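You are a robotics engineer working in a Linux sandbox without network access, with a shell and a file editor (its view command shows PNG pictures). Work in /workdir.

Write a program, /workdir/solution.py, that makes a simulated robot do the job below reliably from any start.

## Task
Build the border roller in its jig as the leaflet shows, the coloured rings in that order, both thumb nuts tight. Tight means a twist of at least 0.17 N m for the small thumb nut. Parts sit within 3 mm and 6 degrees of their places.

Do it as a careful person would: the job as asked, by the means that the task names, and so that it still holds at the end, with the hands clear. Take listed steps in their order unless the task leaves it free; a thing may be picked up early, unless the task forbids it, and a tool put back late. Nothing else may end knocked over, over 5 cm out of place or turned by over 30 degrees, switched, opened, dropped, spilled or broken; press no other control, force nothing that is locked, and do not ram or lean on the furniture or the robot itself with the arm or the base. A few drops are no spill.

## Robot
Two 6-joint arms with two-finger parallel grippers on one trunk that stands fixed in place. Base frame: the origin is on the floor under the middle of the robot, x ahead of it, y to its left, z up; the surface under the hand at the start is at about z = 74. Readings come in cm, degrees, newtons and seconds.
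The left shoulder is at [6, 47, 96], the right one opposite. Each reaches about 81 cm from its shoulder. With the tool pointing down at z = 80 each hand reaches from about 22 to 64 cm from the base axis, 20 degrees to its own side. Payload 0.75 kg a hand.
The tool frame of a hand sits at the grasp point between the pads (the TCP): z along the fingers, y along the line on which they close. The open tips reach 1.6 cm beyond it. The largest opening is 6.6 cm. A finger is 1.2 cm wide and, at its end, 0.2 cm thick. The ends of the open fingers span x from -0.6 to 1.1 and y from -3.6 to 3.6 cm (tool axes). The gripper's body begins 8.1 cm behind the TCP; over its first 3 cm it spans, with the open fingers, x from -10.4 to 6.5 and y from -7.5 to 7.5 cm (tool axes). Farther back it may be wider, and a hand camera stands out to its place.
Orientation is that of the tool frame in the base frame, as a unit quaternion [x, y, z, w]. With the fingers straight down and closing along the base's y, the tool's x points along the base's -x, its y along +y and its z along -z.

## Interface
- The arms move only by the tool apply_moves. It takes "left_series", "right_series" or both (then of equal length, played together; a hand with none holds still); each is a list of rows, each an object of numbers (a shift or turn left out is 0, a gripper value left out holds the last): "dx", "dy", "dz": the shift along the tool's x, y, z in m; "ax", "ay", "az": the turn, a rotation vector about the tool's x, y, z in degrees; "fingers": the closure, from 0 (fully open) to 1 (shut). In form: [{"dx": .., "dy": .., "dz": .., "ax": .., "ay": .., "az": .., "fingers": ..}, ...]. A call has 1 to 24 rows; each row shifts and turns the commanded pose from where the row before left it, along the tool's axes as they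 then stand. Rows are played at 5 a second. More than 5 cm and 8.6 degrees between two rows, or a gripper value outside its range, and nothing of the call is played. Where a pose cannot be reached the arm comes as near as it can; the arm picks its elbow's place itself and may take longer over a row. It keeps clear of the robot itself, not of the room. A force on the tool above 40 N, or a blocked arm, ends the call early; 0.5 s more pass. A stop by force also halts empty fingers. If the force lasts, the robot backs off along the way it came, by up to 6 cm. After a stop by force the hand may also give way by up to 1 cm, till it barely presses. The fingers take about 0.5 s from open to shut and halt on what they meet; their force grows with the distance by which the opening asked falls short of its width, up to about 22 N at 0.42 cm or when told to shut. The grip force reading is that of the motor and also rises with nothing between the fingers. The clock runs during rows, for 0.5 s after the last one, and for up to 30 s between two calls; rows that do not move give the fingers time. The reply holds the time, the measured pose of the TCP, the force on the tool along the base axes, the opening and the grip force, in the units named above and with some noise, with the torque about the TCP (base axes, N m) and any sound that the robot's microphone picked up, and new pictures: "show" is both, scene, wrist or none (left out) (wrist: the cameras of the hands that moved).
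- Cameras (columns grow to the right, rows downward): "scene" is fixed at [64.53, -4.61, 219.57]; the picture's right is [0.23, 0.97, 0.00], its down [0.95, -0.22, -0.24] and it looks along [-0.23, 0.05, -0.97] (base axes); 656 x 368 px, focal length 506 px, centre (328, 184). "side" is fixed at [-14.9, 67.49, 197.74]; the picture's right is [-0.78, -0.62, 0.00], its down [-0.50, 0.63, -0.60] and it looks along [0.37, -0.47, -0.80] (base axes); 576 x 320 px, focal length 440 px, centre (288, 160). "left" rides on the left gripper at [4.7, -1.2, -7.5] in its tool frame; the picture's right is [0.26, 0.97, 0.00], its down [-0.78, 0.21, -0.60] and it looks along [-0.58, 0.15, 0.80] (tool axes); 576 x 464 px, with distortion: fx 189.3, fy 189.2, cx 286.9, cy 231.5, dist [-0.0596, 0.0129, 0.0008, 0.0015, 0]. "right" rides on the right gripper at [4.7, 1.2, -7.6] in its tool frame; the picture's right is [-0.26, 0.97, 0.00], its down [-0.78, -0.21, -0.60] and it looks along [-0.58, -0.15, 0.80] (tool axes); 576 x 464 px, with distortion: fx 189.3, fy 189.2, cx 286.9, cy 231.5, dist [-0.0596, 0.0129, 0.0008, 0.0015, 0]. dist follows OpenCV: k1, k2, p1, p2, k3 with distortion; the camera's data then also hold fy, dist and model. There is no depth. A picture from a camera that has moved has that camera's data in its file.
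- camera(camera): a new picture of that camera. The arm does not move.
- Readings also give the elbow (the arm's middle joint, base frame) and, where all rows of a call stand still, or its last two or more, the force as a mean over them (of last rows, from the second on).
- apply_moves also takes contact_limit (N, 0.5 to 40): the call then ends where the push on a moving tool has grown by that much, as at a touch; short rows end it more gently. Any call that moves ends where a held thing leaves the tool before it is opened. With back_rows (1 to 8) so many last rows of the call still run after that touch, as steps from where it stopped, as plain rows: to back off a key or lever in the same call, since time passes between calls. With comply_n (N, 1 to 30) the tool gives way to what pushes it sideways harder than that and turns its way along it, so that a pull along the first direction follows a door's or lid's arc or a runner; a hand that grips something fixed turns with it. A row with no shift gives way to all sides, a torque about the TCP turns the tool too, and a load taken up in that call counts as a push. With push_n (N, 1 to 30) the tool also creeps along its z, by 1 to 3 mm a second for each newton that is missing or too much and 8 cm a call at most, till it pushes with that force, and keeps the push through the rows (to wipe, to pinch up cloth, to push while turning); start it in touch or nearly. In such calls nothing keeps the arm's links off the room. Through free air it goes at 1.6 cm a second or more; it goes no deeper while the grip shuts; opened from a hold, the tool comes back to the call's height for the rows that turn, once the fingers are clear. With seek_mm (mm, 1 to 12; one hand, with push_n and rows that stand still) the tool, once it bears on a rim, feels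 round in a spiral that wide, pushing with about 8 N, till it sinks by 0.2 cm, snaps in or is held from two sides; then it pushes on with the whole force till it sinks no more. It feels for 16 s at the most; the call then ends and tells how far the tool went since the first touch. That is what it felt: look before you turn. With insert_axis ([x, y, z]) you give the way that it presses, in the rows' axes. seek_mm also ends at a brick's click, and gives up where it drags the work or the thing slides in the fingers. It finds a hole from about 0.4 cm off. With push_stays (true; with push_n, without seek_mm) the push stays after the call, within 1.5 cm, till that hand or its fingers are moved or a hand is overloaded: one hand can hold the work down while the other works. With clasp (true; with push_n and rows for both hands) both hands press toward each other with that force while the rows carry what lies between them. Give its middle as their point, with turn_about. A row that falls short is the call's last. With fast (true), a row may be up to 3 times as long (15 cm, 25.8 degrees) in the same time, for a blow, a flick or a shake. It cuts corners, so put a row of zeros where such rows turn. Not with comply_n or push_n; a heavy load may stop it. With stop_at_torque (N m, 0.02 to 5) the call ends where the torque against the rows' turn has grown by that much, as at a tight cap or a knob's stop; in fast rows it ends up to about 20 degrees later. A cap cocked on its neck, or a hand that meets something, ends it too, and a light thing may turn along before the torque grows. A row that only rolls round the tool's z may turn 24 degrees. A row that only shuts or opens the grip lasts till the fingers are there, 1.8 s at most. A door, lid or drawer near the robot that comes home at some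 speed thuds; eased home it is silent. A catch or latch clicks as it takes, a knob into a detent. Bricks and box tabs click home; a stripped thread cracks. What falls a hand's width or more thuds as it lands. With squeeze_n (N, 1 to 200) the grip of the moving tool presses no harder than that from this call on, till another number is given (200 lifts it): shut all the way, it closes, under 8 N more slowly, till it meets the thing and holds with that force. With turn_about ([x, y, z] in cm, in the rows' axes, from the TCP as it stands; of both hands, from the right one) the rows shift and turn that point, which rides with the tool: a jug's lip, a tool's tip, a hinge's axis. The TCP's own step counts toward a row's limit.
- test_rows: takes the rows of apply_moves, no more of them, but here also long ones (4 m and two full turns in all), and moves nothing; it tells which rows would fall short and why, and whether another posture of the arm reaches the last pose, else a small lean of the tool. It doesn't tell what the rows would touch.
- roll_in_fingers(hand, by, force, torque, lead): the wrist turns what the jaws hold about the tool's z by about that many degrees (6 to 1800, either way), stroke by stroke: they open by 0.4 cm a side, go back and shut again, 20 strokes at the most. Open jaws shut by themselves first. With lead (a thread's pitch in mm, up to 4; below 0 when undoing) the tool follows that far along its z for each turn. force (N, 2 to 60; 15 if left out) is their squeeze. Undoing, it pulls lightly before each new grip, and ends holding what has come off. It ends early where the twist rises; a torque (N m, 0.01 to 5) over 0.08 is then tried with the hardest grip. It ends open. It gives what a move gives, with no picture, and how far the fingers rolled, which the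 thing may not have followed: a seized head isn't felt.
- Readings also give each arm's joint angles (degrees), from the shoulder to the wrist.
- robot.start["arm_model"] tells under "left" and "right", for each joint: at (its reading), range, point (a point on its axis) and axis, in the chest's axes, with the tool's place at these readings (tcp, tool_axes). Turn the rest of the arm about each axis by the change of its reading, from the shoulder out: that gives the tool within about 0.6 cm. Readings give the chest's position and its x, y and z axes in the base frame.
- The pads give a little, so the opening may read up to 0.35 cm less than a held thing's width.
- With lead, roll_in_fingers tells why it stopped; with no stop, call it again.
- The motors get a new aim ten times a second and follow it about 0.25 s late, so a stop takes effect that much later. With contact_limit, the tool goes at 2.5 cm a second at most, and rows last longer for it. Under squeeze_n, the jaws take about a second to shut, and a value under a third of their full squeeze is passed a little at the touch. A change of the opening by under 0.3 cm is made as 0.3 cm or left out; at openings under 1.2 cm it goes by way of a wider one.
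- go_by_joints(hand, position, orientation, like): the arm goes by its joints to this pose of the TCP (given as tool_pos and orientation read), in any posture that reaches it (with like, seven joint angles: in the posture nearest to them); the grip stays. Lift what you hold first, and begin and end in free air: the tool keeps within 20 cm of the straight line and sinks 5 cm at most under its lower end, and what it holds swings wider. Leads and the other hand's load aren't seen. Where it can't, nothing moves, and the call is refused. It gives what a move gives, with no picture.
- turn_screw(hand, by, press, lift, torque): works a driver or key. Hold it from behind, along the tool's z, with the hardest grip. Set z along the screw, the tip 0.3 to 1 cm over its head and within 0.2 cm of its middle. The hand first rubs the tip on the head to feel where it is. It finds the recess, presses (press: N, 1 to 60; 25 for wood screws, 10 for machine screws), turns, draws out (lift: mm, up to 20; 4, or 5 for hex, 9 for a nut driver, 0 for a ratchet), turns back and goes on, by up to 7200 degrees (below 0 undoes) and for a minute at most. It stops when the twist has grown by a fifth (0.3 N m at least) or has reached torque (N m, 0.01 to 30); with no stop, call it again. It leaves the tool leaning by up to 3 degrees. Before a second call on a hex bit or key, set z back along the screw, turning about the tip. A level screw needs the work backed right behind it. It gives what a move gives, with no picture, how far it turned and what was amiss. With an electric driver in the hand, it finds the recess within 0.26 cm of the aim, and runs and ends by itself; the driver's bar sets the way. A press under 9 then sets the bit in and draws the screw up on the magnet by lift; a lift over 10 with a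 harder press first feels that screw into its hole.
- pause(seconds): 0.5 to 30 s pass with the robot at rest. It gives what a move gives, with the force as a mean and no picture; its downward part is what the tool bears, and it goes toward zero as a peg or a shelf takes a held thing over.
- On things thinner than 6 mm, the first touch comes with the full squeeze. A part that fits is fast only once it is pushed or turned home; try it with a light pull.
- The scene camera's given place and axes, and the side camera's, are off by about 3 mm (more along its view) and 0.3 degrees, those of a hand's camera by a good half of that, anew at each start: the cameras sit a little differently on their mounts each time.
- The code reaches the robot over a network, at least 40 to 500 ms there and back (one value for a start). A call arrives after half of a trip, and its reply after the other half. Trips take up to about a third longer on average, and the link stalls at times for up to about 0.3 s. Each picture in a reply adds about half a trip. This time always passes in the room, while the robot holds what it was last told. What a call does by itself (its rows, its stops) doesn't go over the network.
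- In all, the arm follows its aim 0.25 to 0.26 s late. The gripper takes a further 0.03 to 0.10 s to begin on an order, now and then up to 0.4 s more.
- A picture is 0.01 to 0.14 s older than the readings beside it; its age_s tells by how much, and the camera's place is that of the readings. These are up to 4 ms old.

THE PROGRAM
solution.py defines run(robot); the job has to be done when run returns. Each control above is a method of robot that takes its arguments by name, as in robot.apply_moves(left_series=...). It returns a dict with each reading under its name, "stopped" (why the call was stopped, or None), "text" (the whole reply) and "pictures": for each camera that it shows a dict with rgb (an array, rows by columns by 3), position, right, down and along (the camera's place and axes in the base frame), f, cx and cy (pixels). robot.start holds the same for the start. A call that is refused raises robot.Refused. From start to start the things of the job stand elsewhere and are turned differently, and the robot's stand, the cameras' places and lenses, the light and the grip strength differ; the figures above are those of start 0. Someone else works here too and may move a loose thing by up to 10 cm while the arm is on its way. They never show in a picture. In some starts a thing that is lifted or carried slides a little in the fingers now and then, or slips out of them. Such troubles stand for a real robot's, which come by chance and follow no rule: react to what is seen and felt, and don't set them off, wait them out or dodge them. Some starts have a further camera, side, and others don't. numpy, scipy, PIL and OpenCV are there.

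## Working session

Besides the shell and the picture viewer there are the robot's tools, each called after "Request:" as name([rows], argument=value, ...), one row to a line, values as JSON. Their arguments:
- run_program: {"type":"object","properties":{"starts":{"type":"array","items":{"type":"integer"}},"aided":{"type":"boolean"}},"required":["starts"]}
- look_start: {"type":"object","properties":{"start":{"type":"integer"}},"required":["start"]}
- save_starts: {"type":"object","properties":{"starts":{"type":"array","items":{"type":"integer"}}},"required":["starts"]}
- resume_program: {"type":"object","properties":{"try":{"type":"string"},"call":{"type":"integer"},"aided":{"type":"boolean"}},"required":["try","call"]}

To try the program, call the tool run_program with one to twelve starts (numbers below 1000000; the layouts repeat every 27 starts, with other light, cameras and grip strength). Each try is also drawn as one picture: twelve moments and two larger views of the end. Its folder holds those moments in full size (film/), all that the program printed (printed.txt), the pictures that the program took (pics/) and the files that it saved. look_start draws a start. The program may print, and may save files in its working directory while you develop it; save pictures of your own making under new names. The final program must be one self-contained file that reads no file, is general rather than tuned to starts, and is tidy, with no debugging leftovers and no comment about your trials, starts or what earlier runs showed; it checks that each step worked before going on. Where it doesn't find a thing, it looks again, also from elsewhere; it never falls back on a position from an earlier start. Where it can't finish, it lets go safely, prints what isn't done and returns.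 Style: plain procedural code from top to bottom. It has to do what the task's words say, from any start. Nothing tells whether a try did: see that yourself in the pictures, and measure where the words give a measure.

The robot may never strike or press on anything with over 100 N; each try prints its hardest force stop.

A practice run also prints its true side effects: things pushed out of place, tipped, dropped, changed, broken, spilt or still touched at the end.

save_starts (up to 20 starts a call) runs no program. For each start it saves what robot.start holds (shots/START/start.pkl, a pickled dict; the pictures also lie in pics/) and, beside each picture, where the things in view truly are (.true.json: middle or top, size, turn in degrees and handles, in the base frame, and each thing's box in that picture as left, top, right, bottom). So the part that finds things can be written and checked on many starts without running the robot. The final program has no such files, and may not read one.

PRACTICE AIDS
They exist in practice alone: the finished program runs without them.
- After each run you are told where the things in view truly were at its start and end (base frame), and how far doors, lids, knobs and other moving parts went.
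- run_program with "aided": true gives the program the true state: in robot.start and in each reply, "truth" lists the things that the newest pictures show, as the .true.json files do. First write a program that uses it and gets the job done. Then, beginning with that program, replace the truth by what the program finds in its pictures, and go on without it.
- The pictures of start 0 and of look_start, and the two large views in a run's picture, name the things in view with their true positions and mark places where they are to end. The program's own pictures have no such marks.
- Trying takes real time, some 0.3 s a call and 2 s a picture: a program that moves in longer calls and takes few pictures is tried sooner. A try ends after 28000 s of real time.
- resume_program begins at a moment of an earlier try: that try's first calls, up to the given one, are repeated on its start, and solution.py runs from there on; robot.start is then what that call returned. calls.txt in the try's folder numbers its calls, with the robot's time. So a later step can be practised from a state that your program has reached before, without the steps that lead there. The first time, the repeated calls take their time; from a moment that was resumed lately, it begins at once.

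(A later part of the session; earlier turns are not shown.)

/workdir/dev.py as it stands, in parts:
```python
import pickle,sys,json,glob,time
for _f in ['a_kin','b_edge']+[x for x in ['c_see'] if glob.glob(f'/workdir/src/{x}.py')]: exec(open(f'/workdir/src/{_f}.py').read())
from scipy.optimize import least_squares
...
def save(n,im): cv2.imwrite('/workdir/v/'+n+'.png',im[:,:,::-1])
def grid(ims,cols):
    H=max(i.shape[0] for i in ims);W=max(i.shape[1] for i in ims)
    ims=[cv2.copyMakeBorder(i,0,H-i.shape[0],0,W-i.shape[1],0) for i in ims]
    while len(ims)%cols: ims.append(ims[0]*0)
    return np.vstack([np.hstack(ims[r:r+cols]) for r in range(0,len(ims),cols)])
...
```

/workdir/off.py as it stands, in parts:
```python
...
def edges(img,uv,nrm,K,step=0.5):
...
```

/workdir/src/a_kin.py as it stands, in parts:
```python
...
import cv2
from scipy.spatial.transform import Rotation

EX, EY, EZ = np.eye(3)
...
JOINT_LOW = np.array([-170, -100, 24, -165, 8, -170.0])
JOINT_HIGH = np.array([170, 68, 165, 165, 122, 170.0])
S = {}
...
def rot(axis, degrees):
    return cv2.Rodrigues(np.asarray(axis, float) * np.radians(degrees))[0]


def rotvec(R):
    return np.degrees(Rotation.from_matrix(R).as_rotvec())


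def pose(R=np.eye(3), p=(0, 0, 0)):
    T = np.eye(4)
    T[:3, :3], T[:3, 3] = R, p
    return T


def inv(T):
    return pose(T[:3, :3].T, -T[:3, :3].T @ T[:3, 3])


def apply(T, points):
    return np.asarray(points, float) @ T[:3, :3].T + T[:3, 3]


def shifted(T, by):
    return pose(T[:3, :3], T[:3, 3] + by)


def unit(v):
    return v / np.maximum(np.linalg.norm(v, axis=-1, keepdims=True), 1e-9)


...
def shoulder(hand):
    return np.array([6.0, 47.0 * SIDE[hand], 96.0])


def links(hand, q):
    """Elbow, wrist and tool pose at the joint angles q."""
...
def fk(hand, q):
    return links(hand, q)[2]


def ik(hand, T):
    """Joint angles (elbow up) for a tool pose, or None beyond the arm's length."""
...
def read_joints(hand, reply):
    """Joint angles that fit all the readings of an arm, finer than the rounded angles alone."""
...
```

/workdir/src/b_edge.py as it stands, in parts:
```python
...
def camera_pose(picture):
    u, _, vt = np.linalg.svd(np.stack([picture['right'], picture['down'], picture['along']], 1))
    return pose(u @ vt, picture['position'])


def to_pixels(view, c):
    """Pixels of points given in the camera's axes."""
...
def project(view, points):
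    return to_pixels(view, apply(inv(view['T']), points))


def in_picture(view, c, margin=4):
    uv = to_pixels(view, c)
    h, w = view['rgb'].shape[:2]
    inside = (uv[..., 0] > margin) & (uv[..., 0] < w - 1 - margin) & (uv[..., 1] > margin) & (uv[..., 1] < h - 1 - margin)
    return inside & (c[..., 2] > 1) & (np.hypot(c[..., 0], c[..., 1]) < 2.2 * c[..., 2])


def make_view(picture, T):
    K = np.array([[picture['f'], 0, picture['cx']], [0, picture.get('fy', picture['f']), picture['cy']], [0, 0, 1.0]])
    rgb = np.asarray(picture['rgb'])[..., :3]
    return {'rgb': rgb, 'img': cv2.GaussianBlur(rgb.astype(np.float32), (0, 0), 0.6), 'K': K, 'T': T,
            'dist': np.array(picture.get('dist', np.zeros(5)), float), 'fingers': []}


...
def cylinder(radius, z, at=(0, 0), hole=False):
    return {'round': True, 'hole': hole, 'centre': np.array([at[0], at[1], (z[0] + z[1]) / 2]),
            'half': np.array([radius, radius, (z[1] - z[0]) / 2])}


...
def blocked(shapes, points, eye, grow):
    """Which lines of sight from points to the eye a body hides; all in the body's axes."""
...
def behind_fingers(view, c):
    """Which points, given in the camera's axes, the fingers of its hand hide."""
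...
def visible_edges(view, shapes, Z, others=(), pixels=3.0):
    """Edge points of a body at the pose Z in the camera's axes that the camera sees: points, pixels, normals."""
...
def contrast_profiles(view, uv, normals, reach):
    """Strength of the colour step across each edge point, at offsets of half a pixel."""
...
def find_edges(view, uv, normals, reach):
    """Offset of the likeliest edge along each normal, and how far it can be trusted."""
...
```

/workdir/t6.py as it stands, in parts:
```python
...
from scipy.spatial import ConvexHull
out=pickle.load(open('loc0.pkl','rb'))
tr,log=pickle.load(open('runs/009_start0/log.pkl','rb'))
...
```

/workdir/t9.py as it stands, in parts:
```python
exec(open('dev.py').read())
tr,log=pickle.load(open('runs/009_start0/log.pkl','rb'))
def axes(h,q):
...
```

```bash
cd /workdir; cat > src/c_see.py <<'EOF'

# ---------------------------------------------------------------- the things of the job

def wheel(radius, height, tone, count):
    shapes = [cylinder(radius, (0, height)), box((-1.045, 1.045), (-1.045, 1.045), (0, height), hole=True)]
    return {'shapes': shapes, 'radius': radius, 'height': height, 'hole': 1.3, 'width': 2 * radius, 'period': 90, 'tone': tone, 'count': count}


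def collar(radius, height, bore, tone):
    shapes = [cylinder(radius, (0, height)), cylinder(bore, (0, height), hole=True)]
    return {'shapes': shapes, 'radius': radius, 'height': height, 'hole': bore, 'width': 2 * radius, 'period': 0, 'tone': tone, 'count': 2}


# A tone is the darkest and the brightest level, red over green, blue over green and the spread of these two,
# all as logarithms and measured against the wood of the board.
STEEL = (-0.7, 0.8, -0.12, 0.22, 0.10)
KINDS = {
    'bush': collar(1.1, 0.8, 0.525, (0.05, 1.5, -0.14, 0.23, 0.11)),
    'black ring': wheel(2.71, 0.8, (-2.2, -0.6, -0.12, 0.23, 0.12), 2),
    'red ring': wheel(2.65, 1.0, (-2.5, 0.0, 0.80, 0.10, 0.28), 2),
    'yellow ring': wheel(2.65, 1.0, (-0.9, 0.8, 0.04, -0.75, 0.22), 2),
    'green ring': wheel(2.65, 1.6, (-2.0, 0.2, -0.58, -0.25, 0.20), 1),
    'end disc': wheel(2.2, 0.8, STEEL, 1),
    'core': {'shapes': [cylinder(2.2, (0, 0.5)), box((-1, 1), (-1, 1), (0.5, 8.5)), cylinder(0.525, (0, 8.5), hole=True)],
             'radius': 2.2, 'height': 0.5, 'hole': 0.0, 'width': 2.0, 'period': 90, 'tone': STEEL, 'count': 1},
    'side plate': {'shapes': [box((-1.5, 1.5), (-3.8, 3.8), (0, 0.6))] + [cylinder(0.34, (0, 0.6), (0, y), hole=True) for y in (-2.35, 2.35)],
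                   'radius': 1.7, 'height': 0.6, 'hole': 0.0, 'width': 3.0, 'period': 180, 'tone': (-1.8, 0.2, -0.55, 0.60, 0.17), 'count': 1},
    'nut': collar(1.18, 1.4, 0.31, (-1.2, 1.0, 0.06, -0.50, 0.18)),
}
# The board and its jig, from the middle of the board's top; the frame, from the foot of its axle.
BOARD_HALF = np.array([16.0, 40.0])
BOARD_THICK = 0.9
BOARD = [box((-16, 16), (-40, 40), (-BOARD_THICK, 0))]
JIG = [box((-0.07, 1.96), (-3.6, 0.57), (0, 3.17)), box((5.04, 7.07), (-3.6, 0.57), (0, 3.17)),
       box((1.96, 5.04), (-3.6, -1.9), (0, 3.17)), box((1.32, 5.68), (5.78, 6.78), (0, 0.52))]
FRAME_IN_JIG = pose(rot(EX, 1.5), (3.5, 4.17, 0.15))
PLATE_REST = 0.8
SHOULDER = 10.7
THREAD_TOP = 13.1
STUD = (0, -4.75)
FRAME = [box((-1.5, 1.5), (-5.98, -3.6), (0, SHOULDER)), box((-1.5, 1.5), (-3.6, 1.6), (0, 0.5)), cylinder(0.5, (0.5, SHOULDER)),
         cylinder(0.3, (SHOULDER, THREAD_TOP)), cylinder(0.3, (SHOULDER, THREAD_TOP), STUD)]
HANDLE = [box((-1.3, 1.3), (-17, -6), (4.6, 7.2))]


def resting(kind, xy, yaw, tipped=False):
    """Pose of a part that lies at a place: on the board, on the table, or tipped over the board's edge."""
    local = apply(inv(S['board']), [xy[0], xy[1], 0])[:2]
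    k = int(np.argmax(np.abs(local) - BOARD_HALF))
    beyond, radius = abs(local[k]) - BOARD_HALF[k], KINDS[kind]['radius']
    R, z = rot(EZ, yaw), S['board'][2, 3] - BOARD_THICK * (beyond > 0)
    if tipped:
        slope = min(BOARD_THICK / (radius + max(beyond, 0.15)), 0.8)
        R = rot(np.cross(EZ, S['board'][:3, k] * np.sign(local[k])), np.degrees(np.arcsin(slope))) @ R
        z = S['board'][2, 3] - BOARD_THICK + radius * slope
    return pose(R, (xy[0], xy[1], z))


def overhang(xy):
    return np.max(np.abs(apply(inv(S['board']), [xy[0], xy[1], 0])[:2]) - BOARD_HALF)


def bodies(but=None):
    """Shapes and poses of everything on the board that may hide or hinder."""
    return ([(JIG, S['board']), (FRAME + HANDLE, S['frame'])]
            + [(KINDS[p['kind']]['shapes'], p['T']) for p in S['parts'] if p is not but and p['state'] in ('loose', 'fitted')])


# ---------------------------------------------------------------- fitting shapes to pictures

def nudged(T, step):
    return pose(rot(step[3:], 1) @ T[:3, :3], T[:3, 3] + step[:3])


def between(A, B):
    return np.r_[B[:3, 3] - A[:3, 3], rotvec(B[:3, :3] @ A[:3, :3].T)]


def slopes(view, points, uv, normals, centre):
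    """Pixels by which edge points move along their normals as their body shifts and turns about a centre."""
    slope = np.stack([((project(view, points + 0.01 * e) - uv) * normals).sum(1) / 0.01 for e in np.eye(3)], 1)
    return np.c_[slope, np.radians(np.cross(points - centre, slope))]


def edges_of(view, shapes, T, others):
    back = inv(view['T'])
    near = [(s, back @ at) for s, at in others if s is not shapes]
    points, uv, normals = visible_edges(view, shapes, back @ T, near)
    return apply(T, points), uv, normals


def edge_misfits(view, shapes, T, others, reach):
    points, uv, normals = edges_of(view, shapes, T, others)
    if len(uv) < 4:
        return np.zeros((0, 6)), np.zeros(0), np.zeros(0)
    return (slopes(view, points, uv, normals, T[:3, 3]),) + find_edges(view, uv, normals, reach)


def robust_step(J, offset, weight, gone, spread, reach):
    """The step that best closes the offsets, with outliers played down and a pull back to the first guess."""
    step = np.zeros(J.shape[1])
    for scale in (1.0, 0.6, 0.4, 0.25, 0.25, 0.25):
        w = 2 * weight / (1 + ((offset - J @ step) / (scale * reach)) ** 2)
        step = np.linalg.solve(J.T * w @ J + np.diag(1 / spread ** 2), J.T @ (w * offset) - gone / spread ** 2)
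    return step


def fit(views, shapes, T, spread, others=(), reaches=(4, 3, 2, 2), guess=None):
    """Pose of a body fitted to its edges, and the share of those edges that were found."""
    guess, match = T if guess is None else guess, 0.0
    for reach in reaches:
        J, offset, weight = map(np.concatenate, zip(*[edge_misfits(view, shapes, T, others, reach) for view in views]))
        step = robust_step(J, offset, weight, between(guess, T), np.array(spread, float), reach)
        T = nudged(T, step)
        match = (weight * np.exp(-0.5 * ((offset - J @ step) / 0.6) ** 2)).sum() / (len(weight) + 8)
    return T, match


def best_shift(views, shapes, T, steps, others=()):
    """The step, out of many small ones, that lays a body's edges on most edges of the pictures, and its score."""
    total, count = np.zeros(len(steps)), 8
    for view in views:
        points, uv, normals = edges_of(view, shapes, T, others)
        if len(uv):
            J = slopes(view, points, uv, normals, T[:3, 3])
            moves = steps @ J.T
            offsets, strength = contrast_profiles(view, uv, normals, int(min(np.abs(moves).max(), 25)) + 1)
            merit = strength / (strength + 12)
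            merit = merit - merit.mean(1, keepdims=True)
            at = np.clip(np.rint((moves - offsets[0]) * 2).astype(int), 0, len(offsets) - 1)
            total += merit[np.arange(len(uv)), at].sum(1)
            count += len(uv)
    return nudged(T, steps[np.argmax(total)]), total.max() / count


def shifts(reach, step, heights=(0,)):
    span = np.arange(-reach, reach + step / 2, step)
    return np.array([(x, y, z, 0, 0, 0) for x in span for y in span for z in heights], float)


def fit_loose(views, kind, xy, others, reach=0.6):
    """Pose of a loose part that lies near a place, however it is turned, and how well it matches."""
    info, beyond, fits = KINDS[kind], overhang(xy), []
    for tipped in [False] + [True] * bool(-0.6 < beyond < info['radius']):
        starts = [resting(kind, xy, yaw, tipped) for yaw in np.arange(0, max(info['period'], 1), 10)]
        heights = (0, PLATE_REST) if kind == 'side plate' else (0, BOARD_THICK * np.sign(beyond)) if abs(beyond) < 0.6 and not tipped else (0,)
        T = max((best_shift(views, info['shapes'], T, shifts(reach, reach / 5, heights), others) for T in starts), key=lambda b: b[1])[0]
        tilt = 4.0 if tipped else 0.3
        fits.append(fit(views, info['shapes'], T, (0.5, 0.5, 0.15, tilt, tilt, 10), others, (3, 2, 2)))
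    return max(fits, key=lambda f: f[1])


# ---------------------------------------------------------------- finding things by their colour

def sample(view, points):
    """Logarithms of the colours at points, and which of the points the camera sees past its fingers."""
    c = apply(inv(view['T']), points.reshape(-1, 3))
    seen = in_picture(view, c, 1)
    seen[seen] = ~behind_fingers(view, c[seen])
    uv = to_pixels(view, c).reshape(points.shape[:2] + (2,)).astype(np.float32)
    return np.log(cv2.remap(view['img'], uv[..., 0], uv[..., 1], cv2.INTER_LINEAR) + 3), seen.reshape(points.shape[:2])


def lattice(T, half, step):
    x, y = np.meshgrid(np.arange(-half[0], half[0] + 1e-6, step), np.arange(-half[1], half[1] + 1e-6, step), indexing='ij')
    return apply(T, np.stack([x, y, 0 * x], -1))


def wood_colour(view):
    colour, seen = sample(view, lattice(S['board'], BOARD_HALF - 2, 1.0))
    colour = colour[seen] if seen.any() else colour.reshape(-1, 3)
    return np.median(colour[colour[:, 0] >= np.percentile(colour[:, 0], 40)], 0)


def likeness(colour, tone):
    dark, bright, red, blue, spread = tone
    level = colour[..., 1]
    hue = ((colour[..., 0] - level - red) ** 2 + (colour[..., 2] - level - blue) ** 2) / spread ** 2
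    return np.exp(-0.5 * (hue + ((level - np.clip(level, dark, bright)) / 0.15) ** 2))


def find_board(view, table):
    """Pose of the board: the rectangle of its size that is warmest in colour against its surroundings."""
    step, band = 0.4, 4
    inner = np.ones(np.rint(2 * BOARD_HALF / step).astype(int), np.float32)
    inner[band:-band, band:-band] = 0
    pattern = np.pad(inner, band, constant_values=-inner.sum() / (2 * band * (sum(inner.shape) + 2 * band)))
    best = (0, None)
    for yaw in np.arange(-30, 30.1, 0.5):
        points = lattice(pose(rot(EZ, yaw), (46, 0, table + BOARD_THICK)), (40, 70), step)
        colour, seen = sample(view, points)
        warmth = seen * np.clip((np.exp(colour[..., 0]) - np.exp(colour[..., 2])) / 45, 0, 1)
        score = cv2.matchTemplate(warmth.astype(np.float32), pattern, cv2.TM_CCORR) / inner.sum()
        i, j = np.unravel_index(np.argmax(score), score.shape)
        if score[i, j] > best[0]:
            best = (score[i, j], pose(rot(EZ, yaw), (points[i, j] + points[i + len(pattern) - 1, j + pattern.shape[1] - 1]) / 2))
    return best[1] if best[0] > 0.25 else None


def colour_spots(views, kind):
    """Places, best first, where the pictures show a patch of a part's colour and size."""
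    info, step = KINDS[kind], 0.25
    points = lattice(S['board'], BOARD_HALF + 13, step)
    off_board = (np.abs(apply(inv(S['board']), points)[..., :2]) > BOARD_HALF + 0.5).any(-1)
    points[..., 2] += 0.8 * info['height'] + PLATE_REST * (kind == 'side plate') - BOARD_THICK * off_board
    r = np.linalg.norm(lattice(np.eye(4), (5.5, 5.5), step), axis=-1)
    gap = 4.0 if kind == 'side plate' else info['radius'] + 0.45
    inside = ((r > info['hole']) & (r < info['radius'] - 0.1)).astype(np.float32)
    around = ((r > gap) & (r < gap + 0.9)).astype(np.float32)
    total, count = 0, 1e-3
    for view in views:
        colour, seen = sample(view, points)
        eye = view['T'][:3, 3]
        seen[seen] = ~blocked(FRAME + HANDLE, apply(inv(S['frame']), points[seen]), apply(inv(S['frame']), eye), 0.25)
        like, seen = (likeness(colour - wood_colour(view), info['tone']) * seen).astype(np.float32), seen.astype(np.float32)
        means = [cv2.filter2D(like, -1, k) / (cv2.filter2D(seen, -1, k) + 1) for k in (inside, around)]
        ray = eye - points
        sharpness = np.minimum(view['K'][0, 0] * ray[..., 2] / (ray ** 2).sum(-1) / 5, 1.5) * unit(ray)[..., 2]
        weight = sharpness ** 2 * np.clip(cv2.filter2D(seen, -1, inside / inside.sum()) * 2 - 1, 0, 1)
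        total, count = total + weight * (means[0] - means[1]), count + weight
    score, spots = total / (count + 0.05), []
    while len(spots) < 7 and score.max() > 0.1:
        at = points.reshape(-1, 3)[np.argmax(score)]
        spots.append((at[:2], score.max()))
        score[np.linalg.norm(points - at, axis=-1) < gap + 1] = 0
    return spots


def find_parts(views, kind, others):
    """Poses of the likely parts of a kind with their merit, best first, judged by colour and by edges."""
    found = []
    for xy, colour in colour_spots(views, kind):
        at = np.r_[xy, S['board'][2, 3]]
        close = [v for v in views if sample(v, at[None, None])[1][0, 0]]
        close = sorted(close, key=lambda v: np.linalg.norm(v['T'][:3, 3] - at) / v['K'][0, 0])[:3]
        if close:
            T, match = fit_loose(close, kind, xy, others, 1.5 if kind in ('core', 'side plate') else 0.6)
            found.append((T, np.sqrt(colour) * match))
    return sorted(found, key=lambda f: -f[1])
EOF
cat > src/d_arm.py <<'EOF'

# ---------------------------------------------------------------- the arms' errors

# Joint offsets (6), bending of shoulder, elbow and wrist (3), shift and turn of the arm's stand (6) and of its camera (6).
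ERROR_SPREAD = np.array([2.5] * 6 + [0.3] * 3 + [0.6] * 3 + [0.5] * 3 + [0.15] * 3 + [0.25] * 3)
FINGER = np.array([(x, y, z) for x, z, thick in [(-0.3, 1.75, 0.4), (1.0, 1.75, 0.4), (3.2, -5.2, 2.5), (3.2, -8, 2.5), (-1.3, -8, 2.5), (-1.3, -5.8, 2.5)]
                   for y in (-0.1, thick)])


def levers(hand, q):
    """How far elbow, wrist and tool stand out from the shoulder."""
    elbow, wrist, T = links(hand, q)
    out = unit((wrist - shoulder(hand)) * [1, 1, 0])
    return (np.array([elbow, wrist, T[:3, 3]]) - shoulder(hand)) @ out


def bending(hand, q, errors):
    elbow, wrist, tool = levers(hand, q)
    return errors[:6] + np.array([0, errors[6] * (wrist - 45), errors[7] * (wrist - elbow - 25), 0, errors[8] * (tool - wrist), 0]) / 10


def stand(hand, errors):
    R = rot(errors[12:15], 1)
    return pose(R, shoulder(hand) + errors[9:12] - R @ shoulder(hand))


def tool_pose(hand, q=None, errors=None):
    """Where the tool truly is at the joint readings q."""
    q = S[hand]['q'] if q is None else q
    errors = S[hand]['errors'] if errors is None else errors
    return stand(hand, errors) @ fk(hand, q + bending(hand, q, errors))


def joints_for(hand, T):
    """Joint readings at which the tool truly has a pose, or None out of reach."""
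    errors = S[hand]['errors']
    true = ik(hand, inv(stand(hand, errors)) @ T)
    if true is None:
        return None
    q = true - bending(hand, true - errors[:6], errors)
    q = true - bending(hand, q, errors)
    return q if np.all(q > JOINT_LOW) and np.all(q < JOINT_HIGH) else None


def eye_pose(view, errors):
    return tool_pose(view['hand'], view['q'], errors) @ nudged(view['mount'], errors[15:])


def hand_view(hand, reply):
    picture, q = reply['pictures'][hand], read_joints(hand, reply)
    view = make_view(picture, None)
    view.update(hand=hand, q=q, mount=inv(fk(hand, q)) @ camera_pose(picture), width=reply[hand + '_width'])
    view['T'] = eye_pose(view, S[hand]['errors'])
    back = inv(view['T']) @ tool_pose(hand, q)
    view['fingers'] = [ConvexHull(apply(back, (FINGER + [0, view['width'] / 2, 0]) * [1, s, 1])).equations for s in (1, -1)]
    return view


def rim_misfits(view, reach):
    """Offsets of the board's outline, found from afar as the step from wood to something else."""
    corners = BOARD_HALF * [[1, 1], [-1, 1], [-1, -1], [1, -1], [1, 1]]
    flat = np.concatenate([np.linspace(a, b, int(np.linalg.norm(b - a)))[1:-1] for a, b in zip(corners, corners[1:])])
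    outward = np.c_[np.sign(flat) * (np.abs(flat) >= BOARD_HALF), np.zeros(len(flat))]
    points = apply(S['board'], np.c_[flat, np.zeros(len(flat))])
    seen = sample(view, points[None])[1][0] & (np.linalg.norm(points - view['T'][:3, 3], axis=1) < 60)
    if seen.sum() < 4:
        return np.zeros((0, 6)), np.zeros(0), np.zeros(0)
    points, outward = points[seen], outward[seen] @ S['board'][:3, :3].T
    uv = project(view, points)
    normals = unit(project(view, points + 0.01 * np.cross(EZ, outward)) - uv)[:, ::-1] * [1, -1]
    normals *= np.sign(((project(view, points + 0.01 * outward) - uv) * normals).sum(1))[:, None]
    offsets = np.arange(-reach - 5, reach + 6)
    at = (uv[:, None] + offsets[None, :, None] * normals[:, None]).astype(np.float32)
    colour = np.log(cv2.remap(view['img'], at[..., 0], at[..., 1], cv2.INTER_LINEAR) + 3) - wood_colour(view)
    wood = likeness(colour, (-1.2, 0.5, 0, 0, 0.12))
    other = (1 - wood) * (colour[..., 1] > -1.3)
    step = np.stack([wood[:, k - 5:k].mean(1) * other[:, k + 1:k + 6].mean(1) for k in range(5, len(offsets) - 5)], 1)
    return slopes(view, points, uv, normals, S['board'][:3, 3]), offsets[5 + np.argmax(step, 1)], step.max(1) ** 2


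def calibrate(hand, views, things, reaches):
    """Fits the arm's errors, and the poses of things (shapes, pose, spread), to its camera's pictures."""
    count = len(ERROR_SPREAD)
    poses = [T for _, T, _ in things]
    spread = np.concatenate([ERROR_SPREAD] + [s for _, _, s in things] + [[0.05] * 3 + [0.12] * 3] * len(views))
    slack = np.zeros((len(views), 6))
    match = 0.0
    for reach in reaches:
        errors, rows = S[hand]['errors'], []
        for k, view in enumerate(views):
            eye = eye_pose(view, errors)
            view['T'] = nudged(eye, slack[k])
            lever = np.stack([between(eye, eye_pose(view, errors + 0.01 * e)) / 0.01 for e in np.eye(count)], 1)
            others = [(shapes, T) for (shapes, _, _), T in zip(things, poses)] + [(HANDLE, S['frame'])]
            seen = [(None, S['board'], rim_misfits(view, reach))] if not things else [
                (i, T, edge_misfits(view, things[i][0], T, others, reach)) for i, T in enumerate(poses)
                if np.linalg.norm(T[:3, 3] - eye[:3, 3]) < 45 or things[i][0] is BOARD]
            for i, T, (J, offset, weight) in seen:
                by_eye = -np.c_[J[:, :3], J[:, 3:] + np.radians(np.cross(T[:3, 3] - eye[:3, 3], J[:, :3]))]
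                row = np.zeros((len(J), len(spread)))
                row[:, :count] = by_eye @ lever
                row[:, count + 6 * (len(things) + k):][:, :6] = by_eye
                if i is not None:
                    row[:, count + 6 * i:][:, :6] = J
                rows.append((row, offset, weight))
        J, offset, weight = map(np.concatenate, zip(*rows))
        gone = np.concatenate([errors] + [between(first, T) for (_, first, _), T in zip(things, poses)] + list(slack))
        step = robust_step(J, offset, weight / max(1, reach / 3) ** 2, gone, spread, reach)
        S[hand]['errors'] = errors + step[:count]
        poses = [nudged(T, s) for T, s in zip(poses, step[count:].reshape(-1, 6))]
        slack += step[count:].reshape(-1, 6)[len(things):]
        match = (weight * (np.abs(offset - J @ step) < 0.4 * reach)).sum() / (weight.sum() + 10)
    for k, view in enumerate(views):
        view['T'] = nudged(eye_pose(view, S[hand]['errors']), slack[k])
    return poses, match
EOF
sed -i 's/^from scipy.spatial.transform import Rotation/from scipy.spatial import ConvexHull\nfrom scipy.spatial.transform import Rotation/' src/a_kin.py
sed -i "s/\[x for x in \['c_see'\] if/[x for x in ['c_see','d_arm'] if/" dev.py
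cat > t11.py <<'EOF'
exec(open('dev.py').read())
for s in range(27):
    S0=pickle.load(open(f'shots/{s}/start.pkl','rb'))
    p=S0['pictures']['scene']; v=make_view(p,camera_pose(p))
    tr=json.load(open(f'shots/{s}/pics/000_scene.true.json'))['things']
    b=[t for t in tr if 'board' in t['name']][0]['centre']
    t=time.time(); B=find_board(v,74.0)
    print(s,None if B is None else (B[:2,3]-b[:2],rotvec(B[:3,:3])[2].round(1)),round(time.time()-t,1),end='; ')
EOF
python t11.py
```

```text
0 (array([ 0.8, -0.2]), np.float64(0.0)) 1.2; 1 (array([ 0.6, -0.8]), np.float64(0.0)) 1.1; 2 (array([ 0.83, -0.16]), np.float64(-0.5)) 1.1; 3 (array([-0.4, -0.4]), np.float64(0.0)) 1.2; 4 (array([0.8, 0.8]), np.float64(0.0)) 1.2; 5 (array([1. , 0.4]), np.float64(0.0)) 1.2; 6 (array([-0.21,  0.  ]), np.float64(-0.5)) 1.5; 7 (array([-0.2,  0.4]), np.float64(0.0)) 1.5; 8 (array([ 0.2, -0.8]), np.float64(0.0)) 1.5; 9 (array([0.24, 0.2 ]), np.float64(-0.5)) 1.6; 10 (array([ 0.2, -1.4]), np.float64(0.0)) 1.4; 11 (array([0.6, 1.2]), np.float64(0.0)) 1.4; 12 (array([0.61, 0.41]), np.float64(0.5)) 1.4; 13 (array([-0.61,  0.01]), np.float64(-0.5)) 1.4; 14 (array([-0. , -0.2]), np.float64(0.0)) 1.4; 15 (array([ 0.4, -1. ]), np.float64(0.0)) 1.5; 16 (array([-0.21,  0.  ]), np.float64(-0.5)) 1.4; 17 (array([ 0.19, -0.  ]), np.float64(-0.5)) 1.4; 18 (array([-0.,  1.]), np.float64(0.0)) 1.2; 19 (array([0.6, 0.6]), np.float64(0.0)) 1.2; 20 (array([0.21, 0.4 ]), np.float64(0.5)) 1.1; 21 (array([0.6, 0.4]), np.float64(0.0)) 1.2; 22 (array([-0.4,  0. ]), np.float64(0.0)) 1.2; 23 (array([0.2, 1. ]), np.float64(0.0)) 1.3; 24 (array([-0.2,  0. ]), np.float64(0.0)) 1.3; 25 (array([-0.6, -0.4]), np.float64(0.0)) 1.4; 26 (array([-0.6,  0. ]), np.float64(0.0)) 1.5; 
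```

```bash
cd /workdir; sed -i 's/\[2.5\] \* 6 + \[0.3\] \* 3 + \[0.6\] \* 3 + \[0.5\] \* 3/[2.5] * 6 + [0.3] * 3 + [1.0, 1.0, 0.6, 0.4, 0.4, 0.6]/' src/d_arm.py; cat > t12.py <<'EOF'
exec(open('dev.py').read())
tr,log=pickle.load(open('runs/009_start0/log.pkl','rb'))
out=pickle.load(open('loc0.pkl','rb'))
pics=[e for e in log if e['hand'] in e['r'].get('pictures',{})]
p=log[0]['r']['pictures']['scene']; sv=make_view(p,camera_pose(p))
S['board']=find_board(sv,74.0); S['frame']=S['board']@FRAME_IN_JIG; S['parts']=[]
d=S['board'][:3,3]-[41,4,74.9]; print(d)
allv=[]
for h,idx in (('left',[0,1,2,3,5,18]),('right',[14,25,28,31,33,8])):
    S[h]={'errors':np.zeros(21)}
    V=[hand_view(h,pics[i]['r']) for i in idx]; t=time.time()
    def rep():
        e=np.array([between(shifted(o['T'],d),eye_pose(hand_view(h,pc['r']),S[h]['errors'])) for o,pc in zip(out,pics) if o['hand']==h and o['inl']>100])
        print(h,round(time.time()-t,1),'err median',np.median(np.abs(e),0),'max',np.abs(e).max(0))
    rep()
    print(calibrate(h,V,[],(30,20,10,5,3))[1]); rep()
    P,m=calibrate(h,V,[(BOARD,S['board'],[1e-3]*6),(JIG,S['board'],[1e-3]*6),(FRAME,S['frame'],[.1,.1,.1,1,1,1])],(3,2)); print(m); rep(); print(S[h]['errors'])
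    allv+=V
t=time.time()
for kind in KINDS:
    f=find_parts(allv,kind,bodies())
    T=[x for x in tr if all(w in x['name'] for w in kind.split())]
    print(kind,[(round(m,2),np.round(min(np.linalg.norm(P[:2,3]-d[:2]-x['centre'][:2]) for x in T),2).item()) for P,m in f],round(time.time()-t,1))
EOF
python t12.py | sed 's/np.float64//g'
```

```text
[0.4 0.2 0. ]
left 0.1 err median [0.71 0.38 0.12 1.38 2.6  2.44] max [1.02 0.68 0.3  1.78 2.88 3.35]
0.9439361
left 0.4 err median [0.07 0.07 0.04 0.07 0.11 0.03] max [0.17 0.27 0.15 0.52 0.26 0.31]
0.8494828091347921
left 0.8 err median [0.06 0.05 0.03 0.05 0.07 0.05] max [0.24 0.33 0.16 0.61 0.27 0.31]
[-0.78  0.21 -0.32  2.76  1.24  0.51 -0.07 -0.03 -0.15  0.77  0.41  0.11 -0.09  0.03  0.04  0.01  0.07  0.11  0.15 -0.07 -0.02]
right 0.1 err median [1.18 0.15 0.13 4.64 1.18 0.77] max [1.62 0.34 0.48 5.08 3.64 1.76]
0.9456503
right 0.4 err median [0.07 0.07 0.06 0.08 0.12 0.02] max [0.24 0.53 0.21 0.31 0.5  1.09]
0.8965491664473971
right 0.6 err median [0.07 0.05 0.05 0.05 0.11 0.03] max [0.21 0.58 0.26 0.3  0.47 1.09]
[ 0.58  1.17 -1.12 -2.55  4.33  1.78 -0.11 -0.08 -0.02  1.46  0.13  0.05 -0.06 -0.08  0.03 -0.02  0.05  0.   -0.01  0.09  0.01]
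bush [((0.56), 0.06), ((0.54), 0.03), ((0.18), 34.93), ((0.13), 33.48), ((0.11), 33.07), ((0.11), 32.95), ((0.1), 34.72)] 1.8
black ring [((0.57), 0.13), ((0.49), 0.09), ((0.13), 25.2), ((0.13), 13.84), ((0.1), 10.21), ((0.08), 13.85), ((0.05), 35.36)] 4.6
red ring [((0.56), 0.09), ((0.55), 0.13)] 6.7
yellow ring [((0.67), 0.11), ((0.58), 0.02), ((0.07), 37.05), ((0.06), 35.8)] 9.0
green ring [((0.55), 0.01)] 10.9
end disc [((0.51), 0.06), ((0.19), 44.66), ((0.09), 47.76), ((0.09), 24.79), ((0.07), 44.95), ((0.06), 42.43), ((0.05), 33.93)] 13.9
core [((0.37), 0.15), ((0.2), 44.75), ((0.09), 31.65), ((0.07), 31.33), ((0.07), 56.55), ((0.05), 37.6), ((0.04), 47.06)] 18.1
side plate [((0.59), 0.09), ((0.49), 27.99)] 20.6
nut [((0.52), 0.09), ((0.46), 0.05), ((0.14), 37.85), ((0.13), 38.56), ((0.13), 37.54), ((0.13), 37.96), ((0.12), 35.74)] 22.7
```

```bash
cd /workdir; cat > t13.py <<'EOF'
exec(open('dev.py').read())
ims=[]
for s in range(27):
    S0=pickle.load(open(f'shots/{s}/start.pkl','rb'))
    p=S0['pictures']['scene']; v=make_view(p,camera_pose(p))
    B=find_board(v,74.0)
    P=lattice(shifted(B,[20,-8,-.9]),(16,52),0.25)[::-1,::-1]
    c,seen=sample(v,P); im=(np.exp(c)*seen[...,None]).clip(0,255).astype(np.uint8).copy()
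    for x in (20,24): im[int((36-x)*4),::4]=(255,0,255)
    cv2.putText(im,str(s),(3,13),0,0.45,(255,255,0),1); ims.append(im)
save('a',grid(ims,4))
EOF
python t13.py
```

```text
(no output)
```

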